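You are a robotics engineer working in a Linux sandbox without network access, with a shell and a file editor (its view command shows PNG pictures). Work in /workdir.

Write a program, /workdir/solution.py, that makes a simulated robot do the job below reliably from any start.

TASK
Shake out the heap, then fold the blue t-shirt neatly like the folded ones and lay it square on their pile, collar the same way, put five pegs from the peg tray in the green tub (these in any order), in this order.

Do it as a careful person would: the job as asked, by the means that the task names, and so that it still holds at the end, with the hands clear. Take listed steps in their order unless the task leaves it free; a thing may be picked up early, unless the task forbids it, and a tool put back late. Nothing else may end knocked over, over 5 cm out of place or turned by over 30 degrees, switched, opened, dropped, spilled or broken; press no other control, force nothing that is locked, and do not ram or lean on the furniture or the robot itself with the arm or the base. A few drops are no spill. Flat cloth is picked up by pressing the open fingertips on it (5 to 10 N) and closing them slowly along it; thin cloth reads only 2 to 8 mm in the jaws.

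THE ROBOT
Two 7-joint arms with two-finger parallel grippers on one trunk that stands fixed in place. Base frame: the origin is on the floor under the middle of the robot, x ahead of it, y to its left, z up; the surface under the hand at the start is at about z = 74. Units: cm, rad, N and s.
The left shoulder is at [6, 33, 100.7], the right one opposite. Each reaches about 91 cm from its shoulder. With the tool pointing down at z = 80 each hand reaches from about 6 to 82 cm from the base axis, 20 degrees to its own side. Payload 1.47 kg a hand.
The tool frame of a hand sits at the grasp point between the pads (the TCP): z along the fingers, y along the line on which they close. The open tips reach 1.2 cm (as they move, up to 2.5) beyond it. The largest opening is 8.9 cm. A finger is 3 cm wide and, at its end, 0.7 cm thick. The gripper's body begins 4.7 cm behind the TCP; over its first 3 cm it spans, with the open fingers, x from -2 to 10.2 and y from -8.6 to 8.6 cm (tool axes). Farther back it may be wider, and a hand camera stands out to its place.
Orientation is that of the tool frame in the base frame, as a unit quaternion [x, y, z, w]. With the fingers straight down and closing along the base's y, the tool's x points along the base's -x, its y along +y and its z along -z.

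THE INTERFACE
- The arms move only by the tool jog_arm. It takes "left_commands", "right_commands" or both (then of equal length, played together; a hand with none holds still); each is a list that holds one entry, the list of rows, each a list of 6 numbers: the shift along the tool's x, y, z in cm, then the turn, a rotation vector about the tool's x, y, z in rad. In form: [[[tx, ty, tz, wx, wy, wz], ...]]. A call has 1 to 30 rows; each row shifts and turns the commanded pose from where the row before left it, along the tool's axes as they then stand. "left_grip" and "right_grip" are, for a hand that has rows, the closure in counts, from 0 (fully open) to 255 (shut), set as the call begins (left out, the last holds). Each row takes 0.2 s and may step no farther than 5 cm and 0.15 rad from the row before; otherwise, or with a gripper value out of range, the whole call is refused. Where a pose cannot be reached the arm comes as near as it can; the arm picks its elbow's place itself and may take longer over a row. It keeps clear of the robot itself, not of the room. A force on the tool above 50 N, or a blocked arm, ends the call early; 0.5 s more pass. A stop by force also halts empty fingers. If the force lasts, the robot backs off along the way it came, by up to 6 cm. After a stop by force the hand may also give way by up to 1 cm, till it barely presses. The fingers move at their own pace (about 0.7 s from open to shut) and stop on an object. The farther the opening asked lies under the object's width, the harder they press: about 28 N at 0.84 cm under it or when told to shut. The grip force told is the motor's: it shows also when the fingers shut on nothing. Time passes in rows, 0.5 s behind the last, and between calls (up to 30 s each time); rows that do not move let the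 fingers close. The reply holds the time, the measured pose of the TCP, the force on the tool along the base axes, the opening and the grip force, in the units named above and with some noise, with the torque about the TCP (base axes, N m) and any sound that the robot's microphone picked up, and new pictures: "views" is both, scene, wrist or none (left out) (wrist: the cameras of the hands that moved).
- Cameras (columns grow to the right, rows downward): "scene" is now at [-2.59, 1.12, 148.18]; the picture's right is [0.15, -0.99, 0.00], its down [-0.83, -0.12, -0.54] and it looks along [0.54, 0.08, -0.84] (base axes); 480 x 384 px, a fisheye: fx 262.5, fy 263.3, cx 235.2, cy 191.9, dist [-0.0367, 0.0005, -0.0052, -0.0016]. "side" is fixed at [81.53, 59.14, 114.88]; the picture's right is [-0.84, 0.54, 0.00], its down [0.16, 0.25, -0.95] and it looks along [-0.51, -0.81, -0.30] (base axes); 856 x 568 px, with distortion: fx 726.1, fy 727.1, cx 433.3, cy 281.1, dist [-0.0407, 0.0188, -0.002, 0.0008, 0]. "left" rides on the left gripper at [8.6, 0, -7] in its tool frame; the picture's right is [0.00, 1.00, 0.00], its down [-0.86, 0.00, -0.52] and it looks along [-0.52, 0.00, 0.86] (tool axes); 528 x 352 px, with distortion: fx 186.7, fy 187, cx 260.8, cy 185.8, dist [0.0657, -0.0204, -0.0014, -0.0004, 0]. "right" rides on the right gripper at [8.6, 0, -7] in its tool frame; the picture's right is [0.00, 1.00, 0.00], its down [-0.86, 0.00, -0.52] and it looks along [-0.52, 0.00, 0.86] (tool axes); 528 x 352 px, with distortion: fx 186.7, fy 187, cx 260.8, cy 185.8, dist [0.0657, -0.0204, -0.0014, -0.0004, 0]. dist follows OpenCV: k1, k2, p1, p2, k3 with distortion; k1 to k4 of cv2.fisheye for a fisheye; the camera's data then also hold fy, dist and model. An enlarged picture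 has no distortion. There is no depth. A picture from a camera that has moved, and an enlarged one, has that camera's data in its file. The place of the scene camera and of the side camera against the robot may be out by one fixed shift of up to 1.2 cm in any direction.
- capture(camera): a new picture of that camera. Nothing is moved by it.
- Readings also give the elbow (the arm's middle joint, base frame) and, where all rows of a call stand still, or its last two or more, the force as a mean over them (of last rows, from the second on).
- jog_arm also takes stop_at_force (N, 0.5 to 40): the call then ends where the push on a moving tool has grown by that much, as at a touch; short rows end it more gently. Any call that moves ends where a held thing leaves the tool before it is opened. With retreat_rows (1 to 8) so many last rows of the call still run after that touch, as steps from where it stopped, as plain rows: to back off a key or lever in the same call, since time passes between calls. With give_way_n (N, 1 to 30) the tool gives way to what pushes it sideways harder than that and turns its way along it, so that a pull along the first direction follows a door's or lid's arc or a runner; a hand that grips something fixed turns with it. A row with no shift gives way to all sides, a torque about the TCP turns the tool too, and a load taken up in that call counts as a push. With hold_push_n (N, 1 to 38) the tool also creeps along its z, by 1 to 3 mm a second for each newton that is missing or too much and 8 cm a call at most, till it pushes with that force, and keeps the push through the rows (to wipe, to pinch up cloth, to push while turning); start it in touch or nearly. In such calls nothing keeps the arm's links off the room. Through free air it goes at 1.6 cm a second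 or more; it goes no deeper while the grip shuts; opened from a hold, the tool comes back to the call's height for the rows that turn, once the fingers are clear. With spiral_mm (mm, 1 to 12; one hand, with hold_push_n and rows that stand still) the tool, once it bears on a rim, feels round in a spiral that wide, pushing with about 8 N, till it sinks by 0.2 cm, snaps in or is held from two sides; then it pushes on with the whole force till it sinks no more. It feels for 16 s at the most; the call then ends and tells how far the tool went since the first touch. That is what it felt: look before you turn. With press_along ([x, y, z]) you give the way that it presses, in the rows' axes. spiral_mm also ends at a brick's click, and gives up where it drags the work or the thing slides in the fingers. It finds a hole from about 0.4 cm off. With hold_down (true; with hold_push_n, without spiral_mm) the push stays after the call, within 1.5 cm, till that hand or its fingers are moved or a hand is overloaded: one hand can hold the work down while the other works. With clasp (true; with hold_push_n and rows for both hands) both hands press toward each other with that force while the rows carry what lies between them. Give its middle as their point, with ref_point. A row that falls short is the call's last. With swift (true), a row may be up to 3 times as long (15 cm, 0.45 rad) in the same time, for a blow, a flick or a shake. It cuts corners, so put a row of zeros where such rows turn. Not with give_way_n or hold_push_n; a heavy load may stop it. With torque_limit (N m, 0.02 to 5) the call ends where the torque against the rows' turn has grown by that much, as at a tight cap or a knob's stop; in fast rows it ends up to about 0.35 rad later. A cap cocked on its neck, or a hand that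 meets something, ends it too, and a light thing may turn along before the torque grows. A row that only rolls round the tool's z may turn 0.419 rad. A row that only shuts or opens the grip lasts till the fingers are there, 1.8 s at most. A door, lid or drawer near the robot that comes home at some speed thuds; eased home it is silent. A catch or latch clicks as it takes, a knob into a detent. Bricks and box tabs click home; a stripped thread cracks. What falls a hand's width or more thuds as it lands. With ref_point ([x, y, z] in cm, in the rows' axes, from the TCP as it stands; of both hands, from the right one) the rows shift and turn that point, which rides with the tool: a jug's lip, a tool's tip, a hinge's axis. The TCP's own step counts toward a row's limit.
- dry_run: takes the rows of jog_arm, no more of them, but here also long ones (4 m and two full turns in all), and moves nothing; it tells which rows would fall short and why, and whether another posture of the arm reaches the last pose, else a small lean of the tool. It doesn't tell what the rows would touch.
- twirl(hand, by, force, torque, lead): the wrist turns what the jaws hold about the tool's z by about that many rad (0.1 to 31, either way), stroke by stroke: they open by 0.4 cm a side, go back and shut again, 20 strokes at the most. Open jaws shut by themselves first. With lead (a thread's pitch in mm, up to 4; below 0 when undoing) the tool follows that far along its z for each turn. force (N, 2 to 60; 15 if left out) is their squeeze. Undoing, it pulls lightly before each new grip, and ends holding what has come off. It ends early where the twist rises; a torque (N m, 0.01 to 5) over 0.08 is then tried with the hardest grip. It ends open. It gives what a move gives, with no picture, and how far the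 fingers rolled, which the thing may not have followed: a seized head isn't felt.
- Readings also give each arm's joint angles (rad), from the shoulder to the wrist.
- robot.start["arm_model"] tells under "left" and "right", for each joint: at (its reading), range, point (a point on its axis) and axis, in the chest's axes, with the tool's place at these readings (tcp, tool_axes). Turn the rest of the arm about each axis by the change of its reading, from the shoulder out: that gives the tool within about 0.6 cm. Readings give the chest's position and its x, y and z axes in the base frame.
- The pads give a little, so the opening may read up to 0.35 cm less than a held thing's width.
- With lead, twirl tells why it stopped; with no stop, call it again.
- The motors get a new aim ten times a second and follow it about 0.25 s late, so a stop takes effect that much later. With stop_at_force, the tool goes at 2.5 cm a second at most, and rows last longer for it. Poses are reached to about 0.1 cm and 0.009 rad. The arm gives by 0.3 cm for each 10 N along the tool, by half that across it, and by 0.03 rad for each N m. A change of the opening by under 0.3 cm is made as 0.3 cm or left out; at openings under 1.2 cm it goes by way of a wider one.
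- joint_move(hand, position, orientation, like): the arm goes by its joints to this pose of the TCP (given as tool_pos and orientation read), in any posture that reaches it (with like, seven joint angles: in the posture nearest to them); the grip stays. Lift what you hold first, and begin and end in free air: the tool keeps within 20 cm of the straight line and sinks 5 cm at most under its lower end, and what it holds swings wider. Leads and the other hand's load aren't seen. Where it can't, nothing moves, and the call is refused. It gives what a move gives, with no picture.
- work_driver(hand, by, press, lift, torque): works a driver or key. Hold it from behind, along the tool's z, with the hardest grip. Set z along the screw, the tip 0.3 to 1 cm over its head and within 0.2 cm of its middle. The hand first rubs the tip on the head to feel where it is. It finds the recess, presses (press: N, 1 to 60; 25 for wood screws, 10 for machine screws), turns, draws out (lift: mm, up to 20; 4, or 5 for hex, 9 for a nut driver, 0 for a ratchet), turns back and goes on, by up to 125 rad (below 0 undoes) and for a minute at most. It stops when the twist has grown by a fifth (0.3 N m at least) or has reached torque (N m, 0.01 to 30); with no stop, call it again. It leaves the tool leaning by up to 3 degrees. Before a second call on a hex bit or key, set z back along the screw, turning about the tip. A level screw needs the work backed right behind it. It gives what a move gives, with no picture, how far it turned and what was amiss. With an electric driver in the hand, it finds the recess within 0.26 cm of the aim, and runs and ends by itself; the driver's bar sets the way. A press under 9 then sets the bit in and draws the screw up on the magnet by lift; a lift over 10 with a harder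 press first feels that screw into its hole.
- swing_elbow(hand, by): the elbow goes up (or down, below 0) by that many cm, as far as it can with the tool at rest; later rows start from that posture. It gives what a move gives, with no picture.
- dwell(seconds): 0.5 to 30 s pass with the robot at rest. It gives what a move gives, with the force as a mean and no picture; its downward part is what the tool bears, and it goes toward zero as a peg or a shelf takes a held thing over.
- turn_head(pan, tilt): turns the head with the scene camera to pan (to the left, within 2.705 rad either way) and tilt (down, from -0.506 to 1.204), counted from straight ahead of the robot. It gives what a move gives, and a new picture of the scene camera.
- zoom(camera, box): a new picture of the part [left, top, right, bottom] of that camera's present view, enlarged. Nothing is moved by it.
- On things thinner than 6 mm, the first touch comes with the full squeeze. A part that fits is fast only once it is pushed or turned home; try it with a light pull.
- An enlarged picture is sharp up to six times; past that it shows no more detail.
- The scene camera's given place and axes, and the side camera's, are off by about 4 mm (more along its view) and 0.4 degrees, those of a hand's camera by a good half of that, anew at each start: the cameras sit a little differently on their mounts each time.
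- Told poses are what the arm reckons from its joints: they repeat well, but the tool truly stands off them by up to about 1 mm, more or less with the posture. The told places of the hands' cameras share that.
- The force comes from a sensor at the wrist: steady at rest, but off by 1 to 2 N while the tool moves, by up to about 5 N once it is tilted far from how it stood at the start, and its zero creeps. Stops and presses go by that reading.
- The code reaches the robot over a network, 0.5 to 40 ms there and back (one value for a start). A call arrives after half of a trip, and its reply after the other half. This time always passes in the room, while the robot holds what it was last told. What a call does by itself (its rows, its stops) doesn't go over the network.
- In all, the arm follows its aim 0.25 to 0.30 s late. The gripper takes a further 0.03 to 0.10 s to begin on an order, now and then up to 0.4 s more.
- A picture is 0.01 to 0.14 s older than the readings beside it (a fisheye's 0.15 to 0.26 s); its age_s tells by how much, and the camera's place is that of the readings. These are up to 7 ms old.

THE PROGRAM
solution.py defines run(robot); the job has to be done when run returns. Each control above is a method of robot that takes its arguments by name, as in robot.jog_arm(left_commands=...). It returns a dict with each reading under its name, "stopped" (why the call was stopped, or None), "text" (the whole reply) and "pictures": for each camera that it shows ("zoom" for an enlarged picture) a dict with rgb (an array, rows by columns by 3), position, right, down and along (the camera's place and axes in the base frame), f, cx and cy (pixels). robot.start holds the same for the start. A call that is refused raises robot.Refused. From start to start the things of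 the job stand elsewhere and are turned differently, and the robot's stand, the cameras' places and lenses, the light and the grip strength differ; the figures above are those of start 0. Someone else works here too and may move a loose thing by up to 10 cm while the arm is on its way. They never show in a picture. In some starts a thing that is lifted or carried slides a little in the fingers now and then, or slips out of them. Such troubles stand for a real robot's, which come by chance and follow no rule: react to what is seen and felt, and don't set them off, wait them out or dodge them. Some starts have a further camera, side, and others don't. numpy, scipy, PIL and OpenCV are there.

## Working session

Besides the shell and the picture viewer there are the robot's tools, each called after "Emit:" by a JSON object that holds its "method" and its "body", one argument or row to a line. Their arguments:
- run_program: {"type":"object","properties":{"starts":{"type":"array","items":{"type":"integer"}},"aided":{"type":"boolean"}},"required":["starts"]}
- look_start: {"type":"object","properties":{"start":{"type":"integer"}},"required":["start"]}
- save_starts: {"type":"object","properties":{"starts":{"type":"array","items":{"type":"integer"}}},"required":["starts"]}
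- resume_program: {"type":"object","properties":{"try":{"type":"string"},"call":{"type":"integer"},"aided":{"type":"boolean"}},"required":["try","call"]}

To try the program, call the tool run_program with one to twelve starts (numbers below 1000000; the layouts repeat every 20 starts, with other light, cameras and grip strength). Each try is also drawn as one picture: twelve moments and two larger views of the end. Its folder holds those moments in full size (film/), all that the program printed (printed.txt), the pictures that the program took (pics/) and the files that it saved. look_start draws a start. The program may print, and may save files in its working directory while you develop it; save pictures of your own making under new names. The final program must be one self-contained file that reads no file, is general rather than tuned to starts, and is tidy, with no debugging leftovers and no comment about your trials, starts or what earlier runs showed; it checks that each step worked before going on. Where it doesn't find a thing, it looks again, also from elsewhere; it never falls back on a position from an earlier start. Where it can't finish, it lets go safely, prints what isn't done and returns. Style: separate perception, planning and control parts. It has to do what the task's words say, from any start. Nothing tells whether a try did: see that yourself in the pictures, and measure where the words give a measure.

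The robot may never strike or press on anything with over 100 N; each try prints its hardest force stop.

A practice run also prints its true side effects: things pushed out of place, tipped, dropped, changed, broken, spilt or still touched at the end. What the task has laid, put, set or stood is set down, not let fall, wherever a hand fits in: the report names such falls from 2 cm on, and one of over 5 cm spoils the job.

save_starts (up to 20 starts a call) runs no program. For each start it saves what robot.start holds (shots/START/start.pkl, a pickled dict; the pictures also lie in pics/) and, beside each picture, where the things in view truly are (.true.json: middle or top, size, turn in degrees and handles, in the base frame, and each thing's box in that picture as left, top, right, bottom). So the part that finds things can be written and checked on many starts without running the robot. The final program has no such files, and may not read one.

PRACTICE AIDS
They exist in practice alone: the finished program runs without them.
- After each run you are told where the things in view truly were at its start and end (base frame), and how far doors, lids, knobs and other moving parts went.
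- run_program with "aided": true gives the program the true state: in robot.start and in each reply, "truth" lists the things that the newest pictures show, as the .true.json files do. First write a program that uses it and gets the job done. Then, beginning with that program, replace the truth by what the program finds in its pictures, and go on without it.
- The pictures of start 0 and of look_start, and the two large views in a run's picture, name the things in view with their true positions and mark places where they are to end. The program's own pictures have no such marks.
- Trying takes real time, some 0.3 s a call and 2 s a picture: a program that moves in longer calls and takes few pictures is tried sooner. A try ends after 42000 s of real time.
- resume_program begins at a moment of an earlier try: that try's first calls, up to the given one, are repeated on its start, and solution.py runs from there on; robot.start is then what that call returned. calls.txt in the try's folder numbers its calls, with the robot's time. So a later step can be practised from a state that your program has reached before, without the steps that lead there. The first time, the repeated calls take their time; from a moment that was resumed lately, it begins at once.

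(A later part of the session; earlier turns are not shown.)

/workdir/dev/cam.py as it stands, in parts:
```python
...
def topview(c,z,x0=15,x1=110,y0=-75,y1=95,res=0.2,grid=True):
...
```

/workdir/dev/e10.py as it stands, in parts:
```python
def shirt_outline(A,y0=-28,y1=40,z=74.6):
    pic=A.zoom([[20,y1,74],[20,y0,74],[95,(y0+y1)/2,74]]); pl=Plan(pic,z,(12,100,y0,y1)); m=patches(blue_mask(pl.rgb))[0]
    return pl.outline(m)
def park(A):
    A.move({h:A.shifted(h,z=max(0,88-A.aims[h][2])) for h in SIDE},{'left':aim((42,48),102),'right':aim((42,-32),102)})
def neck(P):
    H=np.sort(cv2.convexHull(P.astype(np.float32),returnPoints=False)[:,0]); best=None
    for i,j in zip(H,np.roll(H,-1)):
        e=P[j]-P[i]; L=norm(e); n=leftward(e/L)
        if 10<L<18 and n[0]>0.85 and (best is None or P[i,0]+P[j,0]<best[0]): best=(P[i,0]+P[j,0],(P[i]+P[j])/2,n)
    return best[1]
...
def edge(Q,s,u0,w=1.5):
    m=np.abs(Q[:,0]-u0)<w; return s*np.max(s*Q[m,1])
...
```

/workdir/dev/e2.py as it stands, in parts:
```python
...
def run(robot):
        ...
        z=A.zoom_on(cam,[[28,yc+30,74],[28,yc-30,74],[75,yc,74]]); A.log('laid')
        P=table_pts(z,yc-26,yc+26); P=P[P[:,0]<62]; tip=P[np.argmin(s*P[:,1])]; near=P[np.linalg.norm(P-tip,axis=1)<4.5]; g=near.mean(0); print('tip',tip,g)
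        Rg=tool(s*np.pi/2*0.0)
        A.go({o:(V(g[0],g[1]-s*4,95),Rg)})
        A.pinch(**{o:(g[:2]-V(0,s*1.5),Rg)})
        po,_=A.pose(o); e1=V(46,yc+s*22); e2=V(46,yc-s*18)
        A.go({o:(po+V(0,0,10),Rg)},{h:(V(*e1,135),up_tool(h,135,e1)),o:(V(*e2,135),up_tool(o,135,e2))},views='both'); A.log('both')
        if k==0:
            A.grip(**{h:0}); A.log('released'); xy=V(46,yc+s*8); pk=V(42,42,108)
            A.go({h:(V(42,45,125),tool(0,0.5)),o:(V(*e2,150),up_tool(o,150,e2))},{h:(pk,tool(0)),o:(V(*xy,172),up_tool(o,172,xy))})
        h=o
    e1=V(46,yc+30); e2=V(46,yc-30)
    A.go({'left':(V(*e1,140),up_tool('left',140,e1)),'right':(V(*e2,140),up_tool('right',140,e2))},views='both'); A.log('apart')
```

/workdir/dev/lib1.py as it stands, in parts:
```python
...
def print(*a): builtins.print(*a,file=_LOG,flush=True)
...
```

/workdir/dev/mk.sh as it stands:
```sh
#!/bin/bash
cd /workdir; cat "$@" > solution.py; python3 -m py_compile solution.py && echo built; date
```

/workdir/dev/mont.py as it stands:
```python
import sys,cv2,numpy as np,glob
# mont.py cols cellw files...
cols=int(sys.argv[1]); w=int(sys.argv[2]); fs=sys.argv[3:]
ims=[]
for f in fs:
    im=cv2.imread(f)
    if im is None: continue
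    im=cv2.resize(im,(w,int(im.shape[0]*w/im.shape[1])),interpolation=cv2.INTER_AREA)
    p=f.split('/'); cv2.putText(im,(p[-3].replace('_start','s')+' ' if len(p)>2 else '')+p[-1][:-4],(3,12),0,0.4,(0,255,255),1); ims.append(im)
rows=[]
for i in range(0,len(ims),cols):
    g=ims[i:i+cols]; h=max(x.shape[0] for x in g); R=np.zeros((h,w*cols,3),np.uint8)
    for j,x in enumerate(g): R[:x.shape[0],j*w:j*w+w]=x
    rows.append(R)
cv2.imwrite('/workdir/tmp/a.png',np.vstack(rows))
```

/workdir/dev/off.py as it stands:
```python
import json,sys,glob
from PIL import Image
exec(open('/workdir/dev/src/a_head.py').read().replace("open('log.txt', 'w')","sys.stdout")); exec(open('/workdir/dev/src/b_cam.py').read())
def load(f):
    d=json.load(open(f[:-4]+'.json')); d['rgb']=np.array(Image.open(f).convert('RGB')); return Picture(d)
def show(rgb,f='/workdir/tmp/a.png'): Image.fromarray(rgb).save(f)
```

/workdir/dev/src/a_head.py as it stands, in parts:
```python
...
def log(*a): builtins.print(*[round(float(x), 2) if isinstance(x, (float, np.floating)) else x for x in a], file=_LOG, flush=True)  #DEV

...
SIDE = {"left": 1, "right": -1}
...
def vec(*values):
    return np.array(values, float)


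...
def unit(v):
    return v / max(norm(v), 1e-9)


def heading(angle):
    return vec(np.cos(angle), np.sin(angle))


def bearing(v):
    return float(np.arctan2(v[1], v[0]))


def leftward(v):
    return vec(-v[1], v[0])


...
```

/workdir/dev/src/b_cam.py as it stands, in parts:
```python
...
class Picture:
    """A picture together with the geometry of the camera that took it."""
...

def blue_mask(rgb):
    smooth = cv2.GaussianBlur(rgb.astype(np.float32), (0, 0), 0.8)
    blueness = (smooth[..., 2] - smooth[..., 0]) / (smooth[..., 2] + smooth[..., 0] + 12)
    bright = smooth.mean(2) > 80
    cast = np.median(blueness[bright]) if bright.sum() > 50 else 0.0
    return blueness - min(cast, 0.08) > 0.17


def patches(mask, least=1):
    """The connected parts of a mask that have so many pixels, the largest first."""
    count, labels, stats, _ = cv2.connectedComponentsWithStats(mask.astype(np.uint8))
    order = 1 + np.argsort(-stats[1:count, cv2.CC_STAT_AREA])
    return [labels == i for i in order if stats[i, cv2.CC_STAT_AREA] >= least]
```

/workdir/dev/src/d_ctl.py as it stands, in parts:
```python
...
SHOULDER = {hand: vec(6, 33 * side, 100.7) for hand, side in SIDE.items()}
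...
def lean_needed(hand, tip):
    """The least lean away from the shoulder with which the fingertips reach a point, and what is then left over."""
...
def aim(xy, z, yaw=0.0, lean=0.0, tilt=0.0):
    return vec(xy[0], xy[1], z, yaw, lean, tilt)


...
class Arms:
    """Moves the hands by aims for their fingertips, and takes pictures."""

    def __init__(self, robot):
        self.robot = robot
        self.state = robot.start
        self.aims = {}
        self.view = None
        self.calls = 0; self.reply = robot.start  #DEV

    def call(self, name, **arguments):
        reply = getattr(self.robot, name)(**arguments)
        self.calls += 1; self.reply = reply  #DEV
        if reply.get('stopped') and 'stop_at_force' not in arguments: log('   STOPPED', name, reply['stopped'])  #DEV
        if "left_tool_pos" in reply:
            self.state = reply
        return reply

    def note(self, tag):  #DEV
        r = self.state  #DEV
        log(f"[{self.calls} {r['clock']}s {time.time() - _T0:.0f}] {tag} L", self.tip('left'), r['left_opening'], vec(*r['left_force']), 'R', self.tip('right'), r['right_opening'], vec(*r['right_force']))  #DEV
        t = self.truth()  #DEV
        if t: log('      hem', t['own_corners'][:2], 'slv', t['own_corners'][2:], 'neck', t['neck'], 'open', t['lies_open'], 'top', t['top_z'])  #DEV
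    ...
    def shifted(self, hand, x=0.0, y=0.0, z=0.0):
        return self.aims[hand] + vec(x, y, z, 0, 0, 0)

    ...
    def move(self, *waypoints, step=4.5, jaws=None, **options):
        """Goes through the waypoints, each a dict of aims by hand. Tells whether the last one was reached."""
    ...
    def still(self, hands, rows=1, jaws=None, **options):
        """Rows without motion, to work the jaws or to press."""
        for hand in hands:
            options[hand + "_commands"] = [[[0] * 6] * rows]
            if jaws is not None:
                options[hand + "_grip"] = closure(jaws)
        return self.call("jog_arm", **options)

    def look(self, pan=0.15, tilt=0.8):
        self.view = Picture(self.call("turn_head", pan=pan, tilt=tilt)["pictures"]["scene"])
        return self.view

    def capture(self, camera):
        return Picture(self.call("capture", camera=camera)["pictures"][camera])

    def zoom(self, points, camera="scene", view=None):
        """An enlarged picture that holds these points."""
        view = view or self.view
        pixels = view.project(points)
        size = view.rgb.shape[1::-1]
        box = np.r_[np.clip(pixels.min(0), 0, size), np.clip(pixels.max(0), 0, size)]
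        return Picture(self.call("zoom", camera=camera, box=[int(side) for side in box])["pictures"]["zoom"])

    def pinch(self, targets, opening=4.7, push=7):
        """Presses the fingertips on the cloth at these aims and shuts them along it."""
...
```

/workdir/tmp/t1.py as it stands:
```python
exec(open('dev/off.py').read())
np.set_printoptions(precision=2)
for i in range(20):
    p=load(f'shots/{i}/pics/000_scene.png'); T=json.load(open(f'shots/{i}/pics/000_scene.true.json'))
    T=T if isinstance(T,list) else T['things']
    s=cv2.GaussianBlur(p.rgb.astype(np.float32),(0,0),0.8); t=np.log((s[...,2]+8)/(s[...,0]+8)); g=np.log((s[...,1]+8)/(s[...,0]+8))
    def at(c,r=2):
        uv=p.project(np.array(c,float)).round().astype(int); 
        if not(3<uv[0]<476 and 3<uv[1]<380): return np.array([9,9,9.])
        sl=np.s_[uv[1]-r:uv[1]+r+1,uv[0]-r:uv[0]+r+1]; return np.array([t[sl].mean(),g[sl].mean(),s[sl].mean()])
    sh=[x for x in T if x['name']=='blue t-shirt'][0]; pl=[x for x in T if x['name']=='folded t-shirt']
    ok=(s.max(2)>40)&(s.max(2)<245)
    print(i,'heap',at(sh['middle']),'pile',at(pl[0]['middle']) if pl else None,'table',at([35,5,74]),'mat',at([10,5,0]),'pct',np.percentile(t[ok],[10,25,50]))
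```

```bash
cd /workdir; python3 -c "
import json;print(json.dumps(json.load(open('shots/3/pics/000_scene.true.json')))[:1500])"
```

```text
{"time_s": 0.0, "things": [{"name": "blue t-shirt", "centre": [54.7, 4.7, 78.4], "corners": [[45.6, 11.8, 74.3], [48.2, -9.9, 74.7], [65.6, -2.5, 75.0], [61.0, 12.2, 80.1]], "top_z": 88.4, "own_corners": [[45.2, 3.8, 74.5], [55.7, 6.5, 74.2], [46.7, -8.0, 75.1], [47.7, 10.6, 74.1]], "lies_open": 0.12, "neck": [65.6, 1.5, 74.5], "box": [196, 178, 267, 242]}, {"name": "peg", "centre": [38.4, -34.8, 75.3], "size": [1.7, 7.2, 1.6], "yaw": 98.0, "tilt": 0, "foot_top_z": [74.5, 76.1], "box": [335, 245, 349, 266]}, {"name": "tub", "top": [61.2, -34.2, 74.4], "size": [13.4, 10.4], "yaw": -84.0}, {"name": "peg", "centre": [39.5, -42.8, 75.3], "size": [1.7, 7.2, 1.6], "yaw": 99.0, "tilt": 0, "foot_top_z": [74.5, 76.1], "box": [354, 240, 369, 261]}, {"name": "peg", "centre": [41.2, -46.5, 75.3], "size": [1.7, 7.2, 1.6], "yaw": 108.0, "tilt": 0, "foot_top_z": [74.5, 76.1], "box": [360, 236, 377, 257]}, {"name": "peg", "centre": [37.8, -39.1, 75.3], "size": [1.7, 7.2, 1.6], "yaw": 106.0, "tilt": 0, "foot_top_z": [74.5, 76.1], "box": [345, 245, 361, 268]}, {"name": "peg", "centre": [36.7, -31.1, 75.3], "size": [1.7, 7.2, 1.6], "yaw": 105.0, "tilt": 0, "foot_top_z": [74.5, 76.1], "box": [325, 249, 341, 272]}, {"name": "peg tray", "centre": [38.6, -38.9, 74.6], "size": [21.0, 15.0, 1.2], "yaw": 103.0, "tilt": 0, "foot_top_z": [74.0, 75.2], "box": [316, 230, 384, 284]}, {"name": "green tub", "centre": [61.2, -34.2, 77.0], "size": [15.0, 12.0, 6.0], "yaw": -84.0, "tilt": 0, "foot_top_z": [74.0
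```

```bash
cd /workdir; sed -i "s/\['middle'\]/['centre']/g" tmp/t1.py; python3 tmp/t1.py
```

```text
0 heap [ 0.39  0.12 63.54] pile None table [ -0.15  -0.06 153.37] mat [-0.1  -0.05 66.55] pct [-0.27 -0.24 -0.2 ]
1 heap [ 0.52  0.16 50.28] pile None table [ -0.02  -0.03 153.59] mat [ 0.04 -0.01 64.47] pct [-0.14 -0.12 -0.08]
2 heap [ 0.47  0.21 65.76] pile None table [ -0.04   0.02 198.19] mat [-0.    0.03 80.9 ] pct [-0.16 -0.13 -0.09]
3 heap [ 0.48  0.19 49.01] pile None table [ -0.08  -0.01 145.79] mat [-0.01  0.01 67.44] pct [-0.19 -0.16 -0.11]
4 heap [ 0.39  0.09 49.75] pile None table [ -0.13  -0.09 146.25] mat [-0.07 -0.08 58.81] pct [-0.24 -0.22 -0.17]
5 heap [ 0.34  0.13 63.  ] pile None table [ -0.12  -0.03 194.22] mat [-0.08 -0.01 83.1 ] pct [-0.26 -0.22 -0.19]
6 heap [ 0.42  0.17 55.75] pile None table [ -0.08  -0.01 160.35] mat [-0.03  0.01 72.55] pct [-0.21 -0.18 -0.12]
7 heap [ 0.35  0.09 56.64] pile None table [ -0.16  -0.08 154.49] mat [-0.12 -0.07 65.89] pct [-0.31 -0.27 -0.22]
8 heap [ 0.23  0.04 61.47] pile None table [ -0.28  -0.14 155.54] mat [-0.25 -0.13 68.54] pct [-0.39 -0.36 -0.31]
9 heap [ 0.36  0.12 59.59] pile None table [ -0.15  -0.06 157.07] mat [-0.1  -0.04 63.8 ] pct [-0.28 -0.26 -0.2 ]
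10 heap [ 0.35  0.11 44.68] pile None table [ -0.14  -0.06 172.13] mat [-0.09 -0.05 74.64] pct [-0.27 -0.24 -0.2 ]
11 heap [ 0.41  0.12 51.22] pile None table [ -0.1   -0.05 163.32] mat [-0.03 -0.03 67.44] pct [-0.22 -0.2  -0.14]
12 heap [ 0.31  0.08 46.93] pile None table [ -0.17  -0.08 159.7 ] mat [-0.13 -0.07 61.7 ] pct [-0.29 -0.26 -0.21]
13 heap [ 0.27  0.08 57.31] pile None table [ -0.22  -0.09 171.13] mat [9. 9. 9.] pct [-0.37 -0.33 -0.29]
14 heap [ 0.33  0.11 64.72] pile None table [ -0.19  -0.08 184.69] mat [-0.14 -0.07 75.3 ] pct [-0.32 -0.29 -0.24]
15 heap [ 0.38  0.14 45.67] pile None table [ -0.15  -0.05 167.86] mat [-0.1  -0.03 72.43] pct [-0.26 -0.24 -0.2 ]
16 heap [ 0.44  0.15 70.92] pile None table [ -0.1   -0.04 181.41] mat [9. 9. 9.] pct [-0.22 -0.2  -0.18]
17 heap [ 0.54  0.22 67.21] pile None table [ -0.     0.02 160.83] mat [9. 9. 9.] pct [-0.12 -0.1  -0.05]
18 heap [ 0.36  0.13 60.49] pile None table [ -0.16  -0.06 152.56] mat [-0.12 -0.05 67.74] pct [-0.3  -0.27 -0.21]
19 heap [ 0.37  0.13 67.39] pile None table [ -0.14  -0.05 199.64] mat [-0.1  -0.03 90.44] pct [-0.26 -0.24 -0.2 ]
```

```bash
cd /workdir; python3 - <<'E'
s=open('dev/src/b_cam.py').read()
a=s.index('def blue_mask'); b=s.index('def patches')
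s=s[:a]+'''def tint(rgb, channel, against, blur=0.8):
    """How much one colour channel outweighs another, whatever the brightness and the picture's colour cast."""
    smooth = cv2.GaussianBlur(rgb.astype(np.float32), (0, 0), blur)
    ratio = np.log((smooth[..., channel] + 8) / (smooth[..., against] + 8))
    lit = (smooth.max(2) > 40) & (smooth.max(2) < 245)
    if lit.sum() < 50:
        return np.zeros_like(ratio)
    bright = lit & (smooth.mean(2) >= np.percentile(smooth.mean(2)[lit], 85))
    return np.where(smooth.max(2) > 12, ratio - np.median(ratio[bright]), 0)


def blue_mask(rgb):
    return tint(rgb, 2, 0) > 0.27


'''+s[b:]
open('dev/src/b_cam.py','w').write(s)
E
cat > tmp/t1.py <<'E'
exec(open('dev/off.py').read())
ims=[]
for f in ['runs/014_start13/pics/098_zoom.png','runs/014_start13/pics/094_scene.png']+[f'shots/{i}/pics/000_scene.png' for i in (1,5,8,17,19)]+[f'shots/{i}/pics/000_left.png' for i in (1,5,8,17,19)]:
    p=load(f); m=blue_mask(p.rgb); im=p.rgb.copy(); im[m]=im[m]//2+np.array([120,0,0],np.uint8); ims.append(cv2.resize(im,(400,320)))
show(np.vstack([np.hstack(ims[i:i+4]) for i in (0,4,8)]))
E
python3 tmp/t1.py; dev/mk.sh dev/src/a_head.py dev/src/b_cam.py dev/src/d_ctl.py dev/e10.py
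```

```text
built
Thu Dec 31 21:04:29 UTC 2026
```

View /workdir/tmp/a.png

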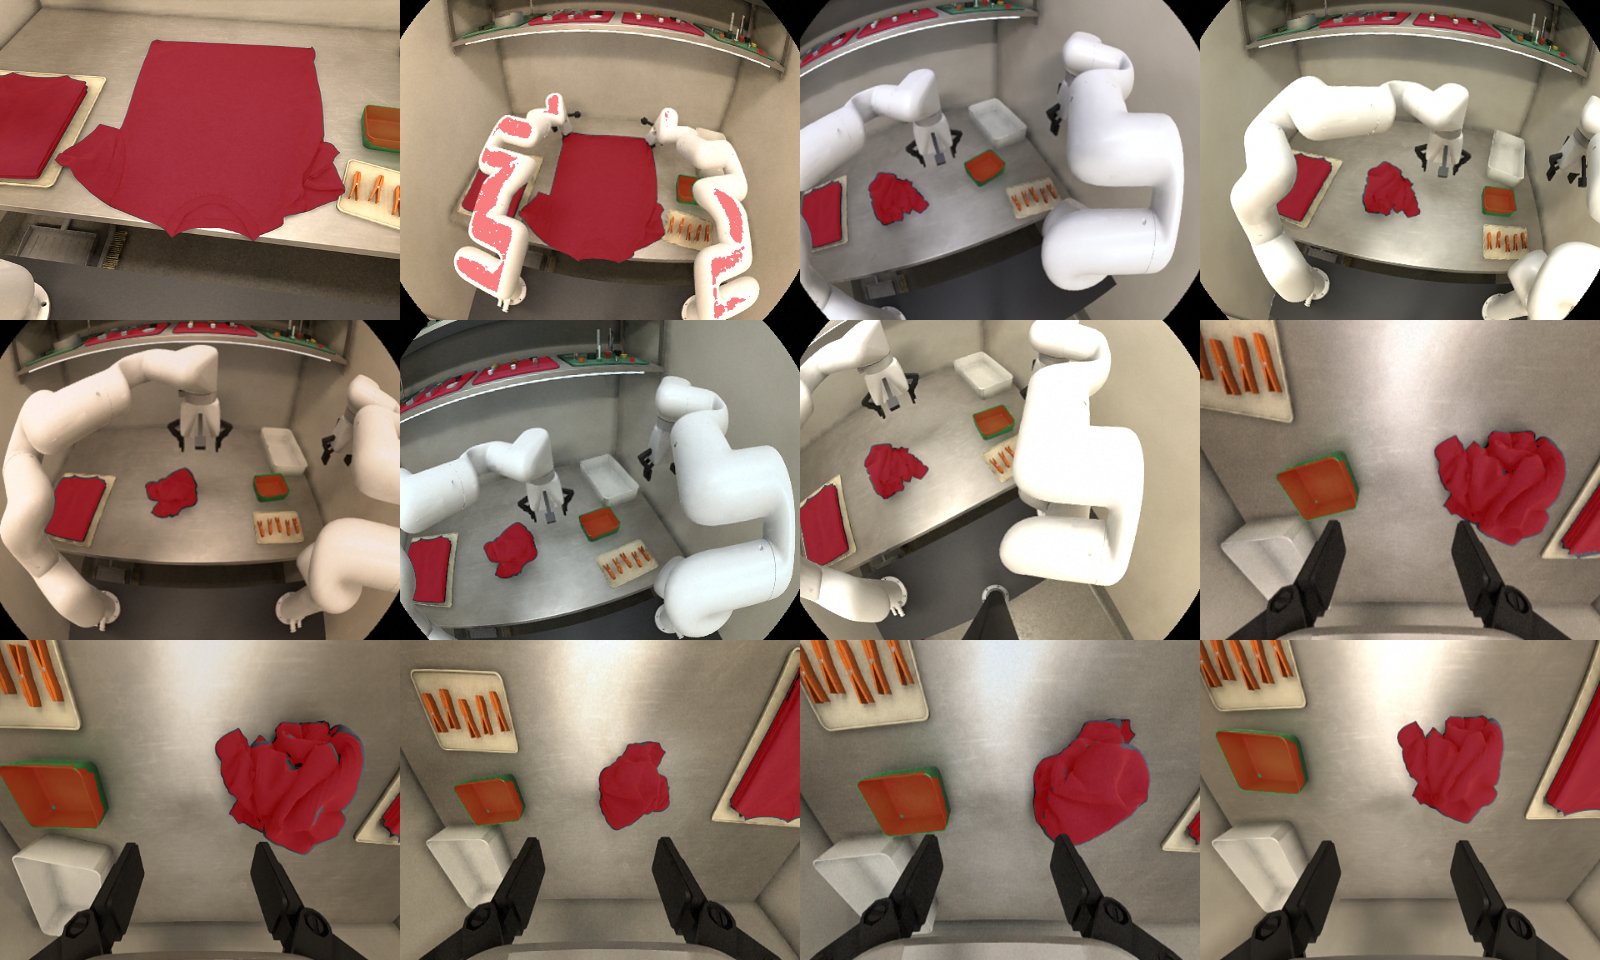

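```bash
cd /workdir; python3 - <<'E'
s=open('dev/src/b_cam.py').read()
s=s.replace("return tint(rgb, 2, 0) > 0.27","return (tint(rgb, 2, 0) > 0.25) & (tint(rgb, 2, 1) > 0.1) & (rgb[..., 0] < 200)")
open('dev/src/b_cam.py','w').write(s)
E
python3 tmp/t1.py; dev/mk.sh dev/src/a_head.py dev/src/b_cam.py dev/src/d_ctl.py dev/e10.py
```

```text
built
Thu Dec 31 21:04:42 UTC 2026
```

Emit:
{"method": "resume_program", "body": {
  "try": "013_start13",
  "call": 70,
  "aided": true
}}

```text
start 13: the program ran to its end; ended at 216 s after 36 calls; force stops 0; side effects: none; picture: runs/015_start13/film.png
truly, at the start (base frame, cm): blue t-shirt middle [54.7, 9.7, 78.4], its own corners (two of the hem, then the upper outer ends) [[45.2, 8.8, 74.5], [55.7, 11.5, 74.2], [46.7, -3.0, 75.1], [47.7, 15.7, 74.1]], the middle of its top edge [65.6, 6.5, 74.5], 12% lying open; peg middle [40.9, -22.3, 75.3], turned 77.0 degrees; tub top [57.7, -32.7, 74.4], turned -94.0 degrees; peg middle [38.1, -29.9, 75.3], turned 78.0 degrees; peg middle [37.7, -38.0, 75.3], turned 80.0 degrees; peg middle [37.9, -34.0, 75.3], turned 71.0 degrees; peg middle [40.7, -26.4, 75.3], turned 70.0 degrees; peg tray middle [38.9, -30.1, 74.6], turned 75.0 degrees; green tub middle [57.7, -32.7, 77.0], turned -94.0 degrees
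truly, at the end (base frame, cm): blue t-shirt middle [56.4, 6.5, 74.9], its own corners (two of the hem, then the upper outer ends) [[90.8, 2.9, 76.7], [90.7, 13.2, 76.3], [36.2, 20.3, 75.0], [37.4, -1.7, 74.9]], the middle of its top edge [26.1, 6.5, 74.2], 57% lying open; peg middle [40.8, -22.5, 75.3], turned 78.0 degrees; tub top [57.7, -32.7, 74.4], turned -94.0 degrees; peg middle [38.1, -30.1, 75.3], turned 79.0 degrees; peg middle [37.6, -38.2, 75.3], turned 81.0 degrees; peg middle [37.9, -34.1, 75.3], turned 72.0 degrees; peg middle [40.6, -26.6, 75.3], turned 71.0 degrees; folded t-shirt middle [50.9, 55.0, 77.4], turned -91.0 degrees; peg tray middle [38.8, -30.3, 74.6], turned 76.0 degrees; folded t-shirt middle [51.8, 54.8, 75.4], turned -90.0 degrees; green tub middle [57.7, -32.7, 77.0], turned -94.0 degrees; linen tray middle [51.1, 54.4, 74.6], turned -89.0 degrees
```

```bash
cd /workdir; cat runs/015_start13/log.txt; ls runs/015_start13/pics/*.png; python3 dev/mont.py 3 520 runs/015_start13/pics/*zoom.png
```

```text
[4 154.7s 108] laid L [ 42.1  48.  101.9] 4.0 [ 0.3  0.1 -0.3] R [ 42.  -32.1 101.8] 4.03 [-0.1  0.1  0. ]
      hem [[93.0, -15.8, 76.3], [91.3, 29.8, 75.0]] slv [[38.1, 37.0, 76.1], [38.6, -14.6, 75.9]] neck [27.1, 4.1, 74.3] open 0.92 top 77.3
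frame [23.8  3.8] [1.  0.1] [ -0.3 -25.1] [67.9 34.3]
left [17.  34.3]
right [ 14.6 -24.9]
[8 159.9s 134] pressed L [40.1 35.8 74.8] 4.13 [0.8 4.3 5.9] R [ 40.6 -16.6  74.4] 4.08 [-1.5  0.8  6.4]
      hem [[93.0, -15.8, 76.3], [91.3, 29.8, 75.0]] slv [[38.0, 37.5, 75.6], [38.2, -14.4, 74.7]] neck [27.1, 4.2, 74.3] open 0.93 top 77.1
[9 166.4s 232] shut L [40.2 35.9 74.8] 0.83 [-0.6  5.9  7.9] R [ 40.7 -16.6  74.5] 0.61 [-0.2  0.3  6.9]
      hem [[93.0, -15.8, 76.3], [91.3, 29.8, 75.0]] slv [[37.9, 36.4, 75.4], [38.2, -15.9, 74.3]] neck [27.4, 4.5, 74.2] open 0.92 top 77.0
[11 168.4s 256] stretch L [39.9 36.2 78.6] 0.83 [-2.  -2.3 -5.1] R [ 40.6 -17.4  78.6] 0.45 [-0.2  0.  -0.1]
      hem [[92.6, -15.5, 76.3], [91.1, 29.9, 75.0]] slv [[37.7, 36.9, 79.3], [38.1, -17.1, 78.2]] neck [27.4, 5.0, 74.2] open 0.92 top 80.9
[12 169.1s 264] stretch L [40.1 37.2 78.7] 0.83 [-1.8 -2.4 -4.7] R [ 40.7 -18.2  78.6] 0.45 [ 0.   0.5 -0.2]
      hem [[92.1, -15.3, 76.3], [91.0, 30.1, 75.0]] slv [[37.9, 37.9, 79.4], [38.1, -17.9, 78.2]] neck [27.7, 5.6, 74.2] open 0.93 top 81.0
[13 169.9s 272] stretch L [40.  37.9 78.5] 0.8 [-1.8 -3.3 -4.6] R [ 40.5 -19.   78.6] 0.45 [ 0.   1.  -0.2]
      hem [[91.7, -15.0, 76.3], [90.7, 30.5, 75.0]] slv [[37.7, 38.5, 79.2], [37.9, -18.7, 78.2]] neck [28.1, 5.8, 74.2] open 0.91 top 80.9
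[17 174.9s 296] stretched L [ 42.  48. 102.] 4.0 [ 0.2  0.1 -0.1] R [ 41.9 -31.9 101.9] 4.03 [-0.2  0.2  0. ]
      hem [[91.7, -15.1, 76.3], [90.7, 30.5, 75.0]] slv [[38.4, 38.5, 76.9], [38.0, -17.3, 76.0]] neck [27.6, 6.1, 74.2] open 0.92 top 78.4
frame [24.7  5.6] [1. 0.] [ -0.1 -27.8] [66.  33.5]
far 61.0 23.14 near 8.88 22.73
[21 182.1s 314] pressed L [ 34.7 -17.   75. ] 4.03 [0.3 0.9 6.5] R [ 87.2 -14.9  74.8] 4.08 [-3.1 -0.6  5. ]
      hem [[91.7, -15.4, 76.2], [90.7, 30.5, 75.0]] slv [[38.4, 38.5, 76.9], [37.9, -17.3, 76.0]] neck [27.6, 6.1, 74.2] open 0.92 top 78.4
[22 184.7s 340] shut L [ 34.8 -17.   74.9] 0.19 [0.2 1.5 6.9] R [ 87.4 -14.8  74.8] 0.24 [-1.7 -0.8  7.1]
      hem [[91.7, -16.4, 76.3], [91.0, 29.3, 75.0]] slv [[38.6, 37.8, 76.7], [37.2, -17.7, 76.1]] neck [26.7, 5.3, 74.2] open 0.92 top 78.0
[23 189.1s 385] folded L [33.8 -0.9 76.3] 0.19 [ 0.4  0.  -0.4] R [85.8  0.7 76.1] 0.24 [-0.8 -0.7  0.8]
      hem [[90.0, -0.7, 78.1], [91.0, 29.3, 75.0]] slv [[38.6, 37.8, 76.7], [37.0, -1.9, 74.5]] neck [26.2, 6.5, 74.2] open 0.76 top 79.4
[26 195.9s 411] side right L [ 42.4  47.8 102.3] 4.0 [ 0.1  0.  -0.2] R [ 42.1 -31.9 102. ] 4.03 [-0.3  0.   0. ]
      hem [[90.6, 1.5, 76.7], [91.0, 29.3, 75.0]] slv [[38.6, 37.8, 76.7], [37.1, -2.1, 74.9]] neck [26.2, 6.5, 74.2] open 0.78 top 78.8
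frame [24.7  5.6] [1. 0.] [ -2.  -17.6] [67.4 32.9]
f 11.79 [np.float64(-14.165990237701848), np.float64(-15.602555104943594), np.float64(-16.911991898233623), np.float64(-17.546982712386818), np.float64(-17.137834411849145), np.float64(-16.862040764249564), np.float64(-15.891276258718976)]
far 62.35 21.02 near 8.87 22.81
[30 203.6s 429] pressed L [86.7 29.1 74.5] 4.03 [-0.4  0.3  4.5] R [32.7 29.  75. ] 4.08 [-0.5 -1.4  6.4]
      hem [[90.6, 1.5, 76.7], [91.3, 29.2, 75.0]] slv [[38.6, 37.8, 76.7], [37.1, -2.1, 74.9]] neck [26.2, 6.5, 74.2] open 0.77 top 78.8
[31 206.2s 455] shut L [86.8 29.1 74.6] 0.24 [-1.2 -0.1  7. ] R [32.6 29.1 74.9] 0.19 [-0.7 -1.6  7.2]
      hem [[90.8, 2.9, 76.7], [90.9, 29.8, 74.9]] slv [[38.3, 38.5, 76.5], [37.4, -1.7, 74.9]] neck [26.1, 6.7, 74.2] open 0.78 top 78.8
[32 210.7s 513] folded L [86.7 12.9 76. ] 0.24 [-0.4  0.5  0. ] R [33.4  7.8 76.6] 0.19 [-0.5 -0.1 -0.1]
      hem [[90.8, 2.9, 76.7], [90.9, 13.8, 76.7]] slv [[36.1, 19.5, 75.2], [37.4, -1.7, 74.9]] neck [26.1, 6.5, 74.2] open 0.56 top 78.8
[35 216.1s 532] side left L [ 41.9  47.9 102.2] 4.03 [-0.1  0.6 -0.3] R [ 42.1 -32.1 101.9] 4.0 [-0.2  0.2 -0.2]
      hem [[90.8, 2.9, 76.7], [90.7, 13.2, 76.3]] slv [[36.2, 20.3, 75.0], [37.4, -1.7, 74.9]] neck [26.1, 6.5, 74.2] open 0.57 top 78.8
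strip 69.46 [(np.float64(-13.7), np.float64(11.5)), (np.float64(-15.3), np.float64(14.5)), (np.float64(-16.7), np.float64(14.6)), (np.float64(-17.6), np.float64(12.8)), (np.float64(-17.0), np.float64(13.1)), (np.float64(-16.4), np.float64(13.4)), (np.float64(-15.3), np.float64(12.9))]
runs/015_start13/pics/094_scene.png
runs/015_start13/pics/098_zoom.png
runs/015_start13/pics/109_zoom.png
runs/015_start13/pics/113_zoom.png
runs/015_start13/pics/121_zoom.png
runs/015_start13/pics/124_zoom.png
runs/015_start13/pics/132_zoom.png
runs/015_start13/pics/135_zoom.png
```

View /workdir/tmp/a.png

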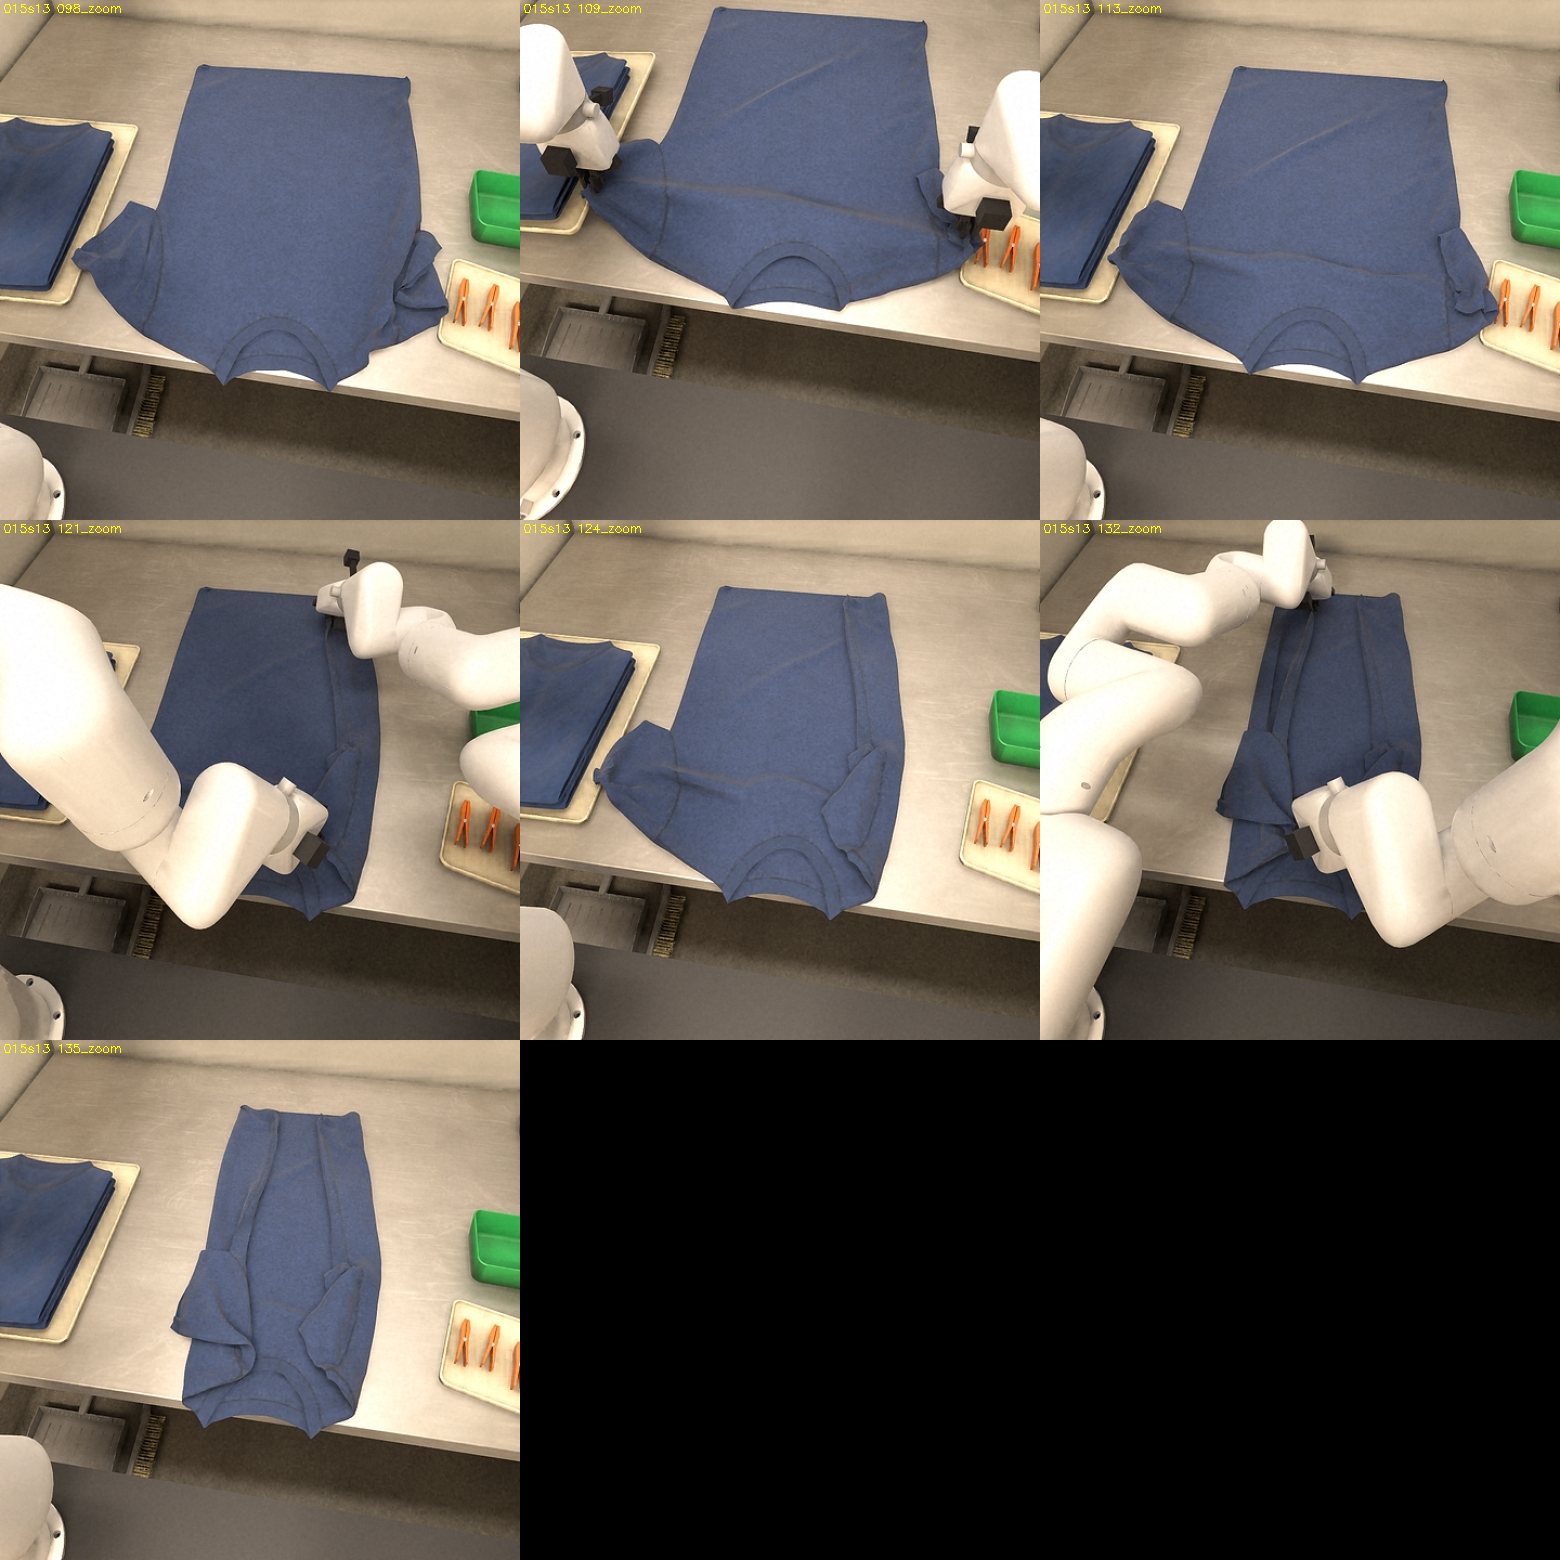

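```bash
cd /workdir
cat > dev/top.py <<'E'
# usage: top.py z x0 x1 y0 y1 res cols files...
import sys; sys.path.insert(0,'/workdir/dev')
import cam,cv2,numpy as np
z,x0,x1,y0,y1,res=map(float,sys.argv[1:7]); cols=int(sys.argv[7]); ims=[]
for f in sys.argv[8:]:
    im=cam.topview(cam.load(f),z,x0,x1,y0,y1,res); im=(255*(im/255.)**0.75).astype(np.uint8)
    cv2.putText(im,f.split('/')[-3][:3]+'s'+f.split('/')[-3].split('start')[-1]+' '+f.split('/')[-1][:3],(30,im.shape[0]-6),0,0.45,(0,0,255),1); ims.append(im)
while len(ims)%cols: ims.append(ims[0]*0)
cv2.imwrite('/workdir/tmp/a.png',np.vstack([np.hstack(ims[i:i+cols]) for i in range(0,len(ims),cols)]))
E
python3 dev/top.py 74.8 18 98 -28 48 0.15 3 runs/015_start13/pics/{113,124,135}_zoom.png; python3 -c "
import json;T=json.load(open('shots/13/pics/000_scene.true.json'))['things']
for t in T:
    if 'fold' in t['name'] or 'linen' in t['name']: print(t)"
```

```text
(no output)
```

View /workdir/tmp/a.png

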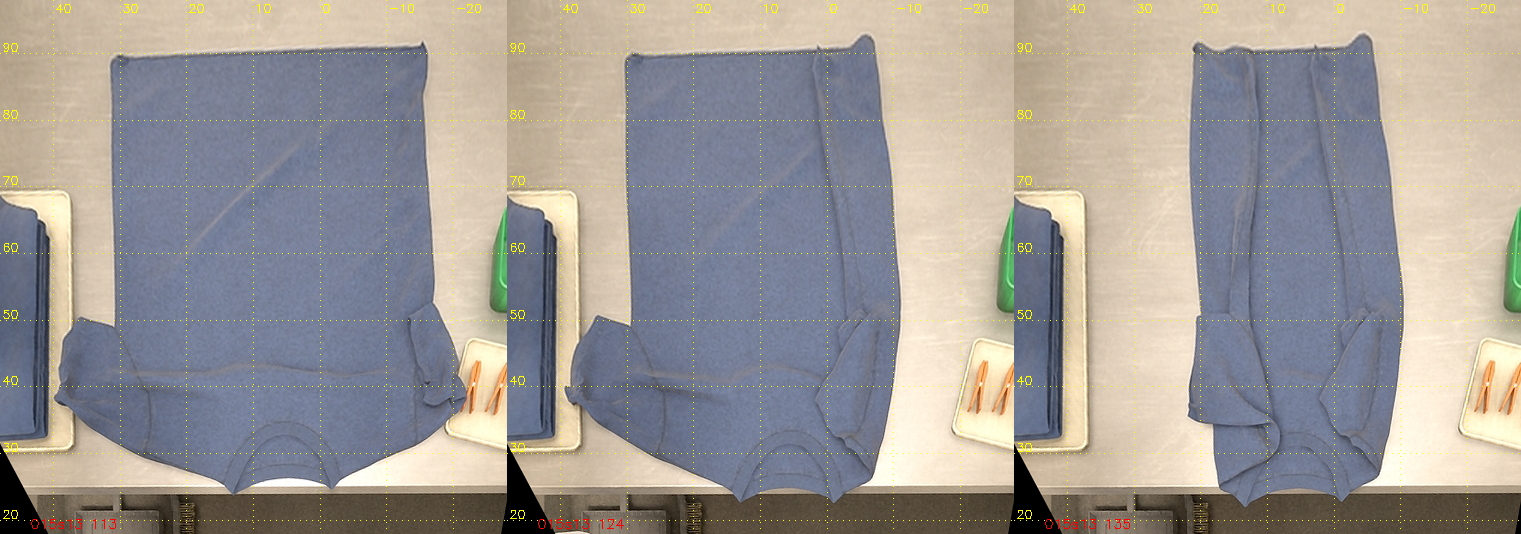

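```bash
cd /workdir; sed -n '1,/^def run/p' dev/e10.py | head -n -1 > dev/elib.py; cat > dev/e11.py <<'E'
def run(robot):
    A=Arms(robot); d=np.radians
    A.aims={'left':aim((42,48),102),'right':aim((42,-32),102)}
    A.view=A.capture('scene')
    P=shirt_outline(A); o=neck(P); u=unit(vec(90.3,8.5)-o); v=leftward(u); Q=np.c_[(P-o)@u,(P-o)@v]
    L=np.median(Q[(np.abs(Q[:,1])<6)&(Q[:,0]>50),0]); log('o',o,'L',L)
    up=L-2.5; W=lambda a,b:o+u*a+v*b
    vv={h:edge(Q,s,up-2)-s*1.2 for h,s in SIDE.items()}; log(vv)
    T={h:aim(W(up,vv[h]),74.2,bearing(W(up,vv[h])-SHOULDER[h][:2])) for h in SIDE}
    log([lean_needed(h,T[h][:3]) for h in SIDE])
    A.move({h:T[h]+vec(-10,0,16,0,0,0) for h in SIDE}); A.pinch(T,opening=4.7)
    f=37.2; R=up-f-0.5; w={h:vv[h]-SIDE[h]*0.0 for h in SIDE}
    def at(t,hgt,**k): return dict({h:aim(W(f+R*t,w[h]),74.5+hgt*R+2*(t<0),bearing(u)) for h in SIDE},**k)
    A.move(at(0.85,0.25),at(0,0.88),step=2.5); A.note('apex'); A.zoom([[20,40,74],[20,-28,74],[95,8,74],[60,8,110]])
    A.move(at(-0.7,0.4),at(-1,0.05),step=2.2); A.note('folded')
    A.still(SIDE,jaws=4); park(A); A.note('crossed')
    P=shirt_outline(A,z=75.2); Q=np.c_[(P-o)@u,(P-o)@v]
    E=np.median(Q[(np.abs(Q[:,1])<6)&(Q[:,0]>25),0]); c=(edge(Q,1,E-6)+edge(Q,-1,E-6))/2; log('packet',E,c,[(round(float(edge(Q,-1,x)),1),round(float(edge(Q,1,x)),1)) for x in (6,12,20,30,34)])
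    h='left'; yaw=bearing(u)+np.pi/2
    A.move({h:aim(W(E-1.5,c),92,yaw)}); A.pinch({h:aim(W(E-1.5,c),75.2,yaw)},opening=6)
    A.move({h:aim(W(E-3,c),84,yaw)},{h:aim(W(E-12,c),118,yaw)},step=2.5); A.note('hang'); A.capture('scene'); A.capture('right')
    pc=vec(50.9,55.0); pu=heading(d(-1)); yaw=d(89); far=pc+pu*18.6; near=pc-pu*18.6
    A.move({h:aim(far+pu*4,118,yaw)},step=3); A.still([h],rows=4); A.note('above'); A.view=Picture(A.call('turn_head',pan=0.6,tilt=0.8)['pictures']['scene'])
    A.move({h:aim(far+pu*2,115,yaw)},{h:aim(far-pu*8,110,yaw)},{h:aim(near+pu*6,86,yaw,0.3)},{h:aim(near+pu*1.5,79.6,yaw,0.6)},step=2); A.note('laid'); A.capture('scene')
    A.still([h],jaws=3.5); A.move({h:A.shifted(h,x=-4,z=6)},{h:aim((50,10),105)}); A.note('released')
    A.zoom([[28,75,74],[28,34,74],[74,34,80],[74,75,80]])
E
dev/mk.sh dev/src/a_head.py dev/src/b_cam.py dev/src/d_ctl.py dev/elib.py dev/e11.py
```

```text
built
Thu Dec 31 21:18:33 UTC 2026
```

Emit:
{"method": "resume_program", "body": {
  "try": "015_start13",
  "call": 106,
  "aided": true
}}

```text
start 13: the program ran to its end; ended at 264 s after 27 calls; force stops 2, the hardest at 50 N; side effects: none; picture: runs/016_start13/film.png
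truly, at the start (base frame, cm): blue t-shirt middle [54.7, 9.7, 78.4], its own corners (two of the hem, then the upper outer ends) [[45.2, 8.8, 74.5], [55.7, 11.5, 74.2], [46.7, -3.0, 75.1], [47.7, 15.7, 74.1]], the middle of its top edge [65.6, 6.5, 74.5], 12% lying open; peg middle [40.9, -22.3, 75.3], turned 77.0 degrees; tub top [57.7, -32.7, 74.4], turned -94.0 degrees; peg middle [38.1, -29.9, 75.3], turned 78.0 degrees; peg middle [37.7, -38.0, 75.3], turned 80.0 degrees; peg middle [37.9, -34.0, 75.3], turned 71.0 degrees; peg middle [40.7, -26.4, 75.3], turned 70.0 degrees; peg tray middle [38.9, -30.1, 74.6], turned 75.0 degrees; green tub middle [57.7, -32.7, 77.0], turned -94.0 degrees
truly, at the end (base frame, cm): blue t-shirt middle [57.4, 6.5, 74.9], its own corners (two of the hem, then the upper outer ends) [[92.5, 1.9, 76.2], [91.5, 14.1, 76.2], [37.3, 20.5, 75.0], [38.3, -1.8, 75.0]], the middle of its top edge [27.0, 6.6, 74.2], 57% lying open; peg middle [40.8, -22.5, 75.3], turned 78.0 degrees; tub top [57.7, -32.7, 74.4], turned -94.0 degrees; peg middle [38.1, -30.1, 75.3], turned 79.0 degrees; peg middle [37.6, -38.2, 75.3], turned 81.0 degrees; peg middle [37.9, -34.1, 75.3], turned 72.0 degrees; peg middle [40.6, -26.6, 75.3], turned 71.0 degrees; peg tray middle [38.8, -30.3, 74.6], turned 76.0 degrees; green tub middle [57.7, -32.7, 77.0], turned -94.0 degrees
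```

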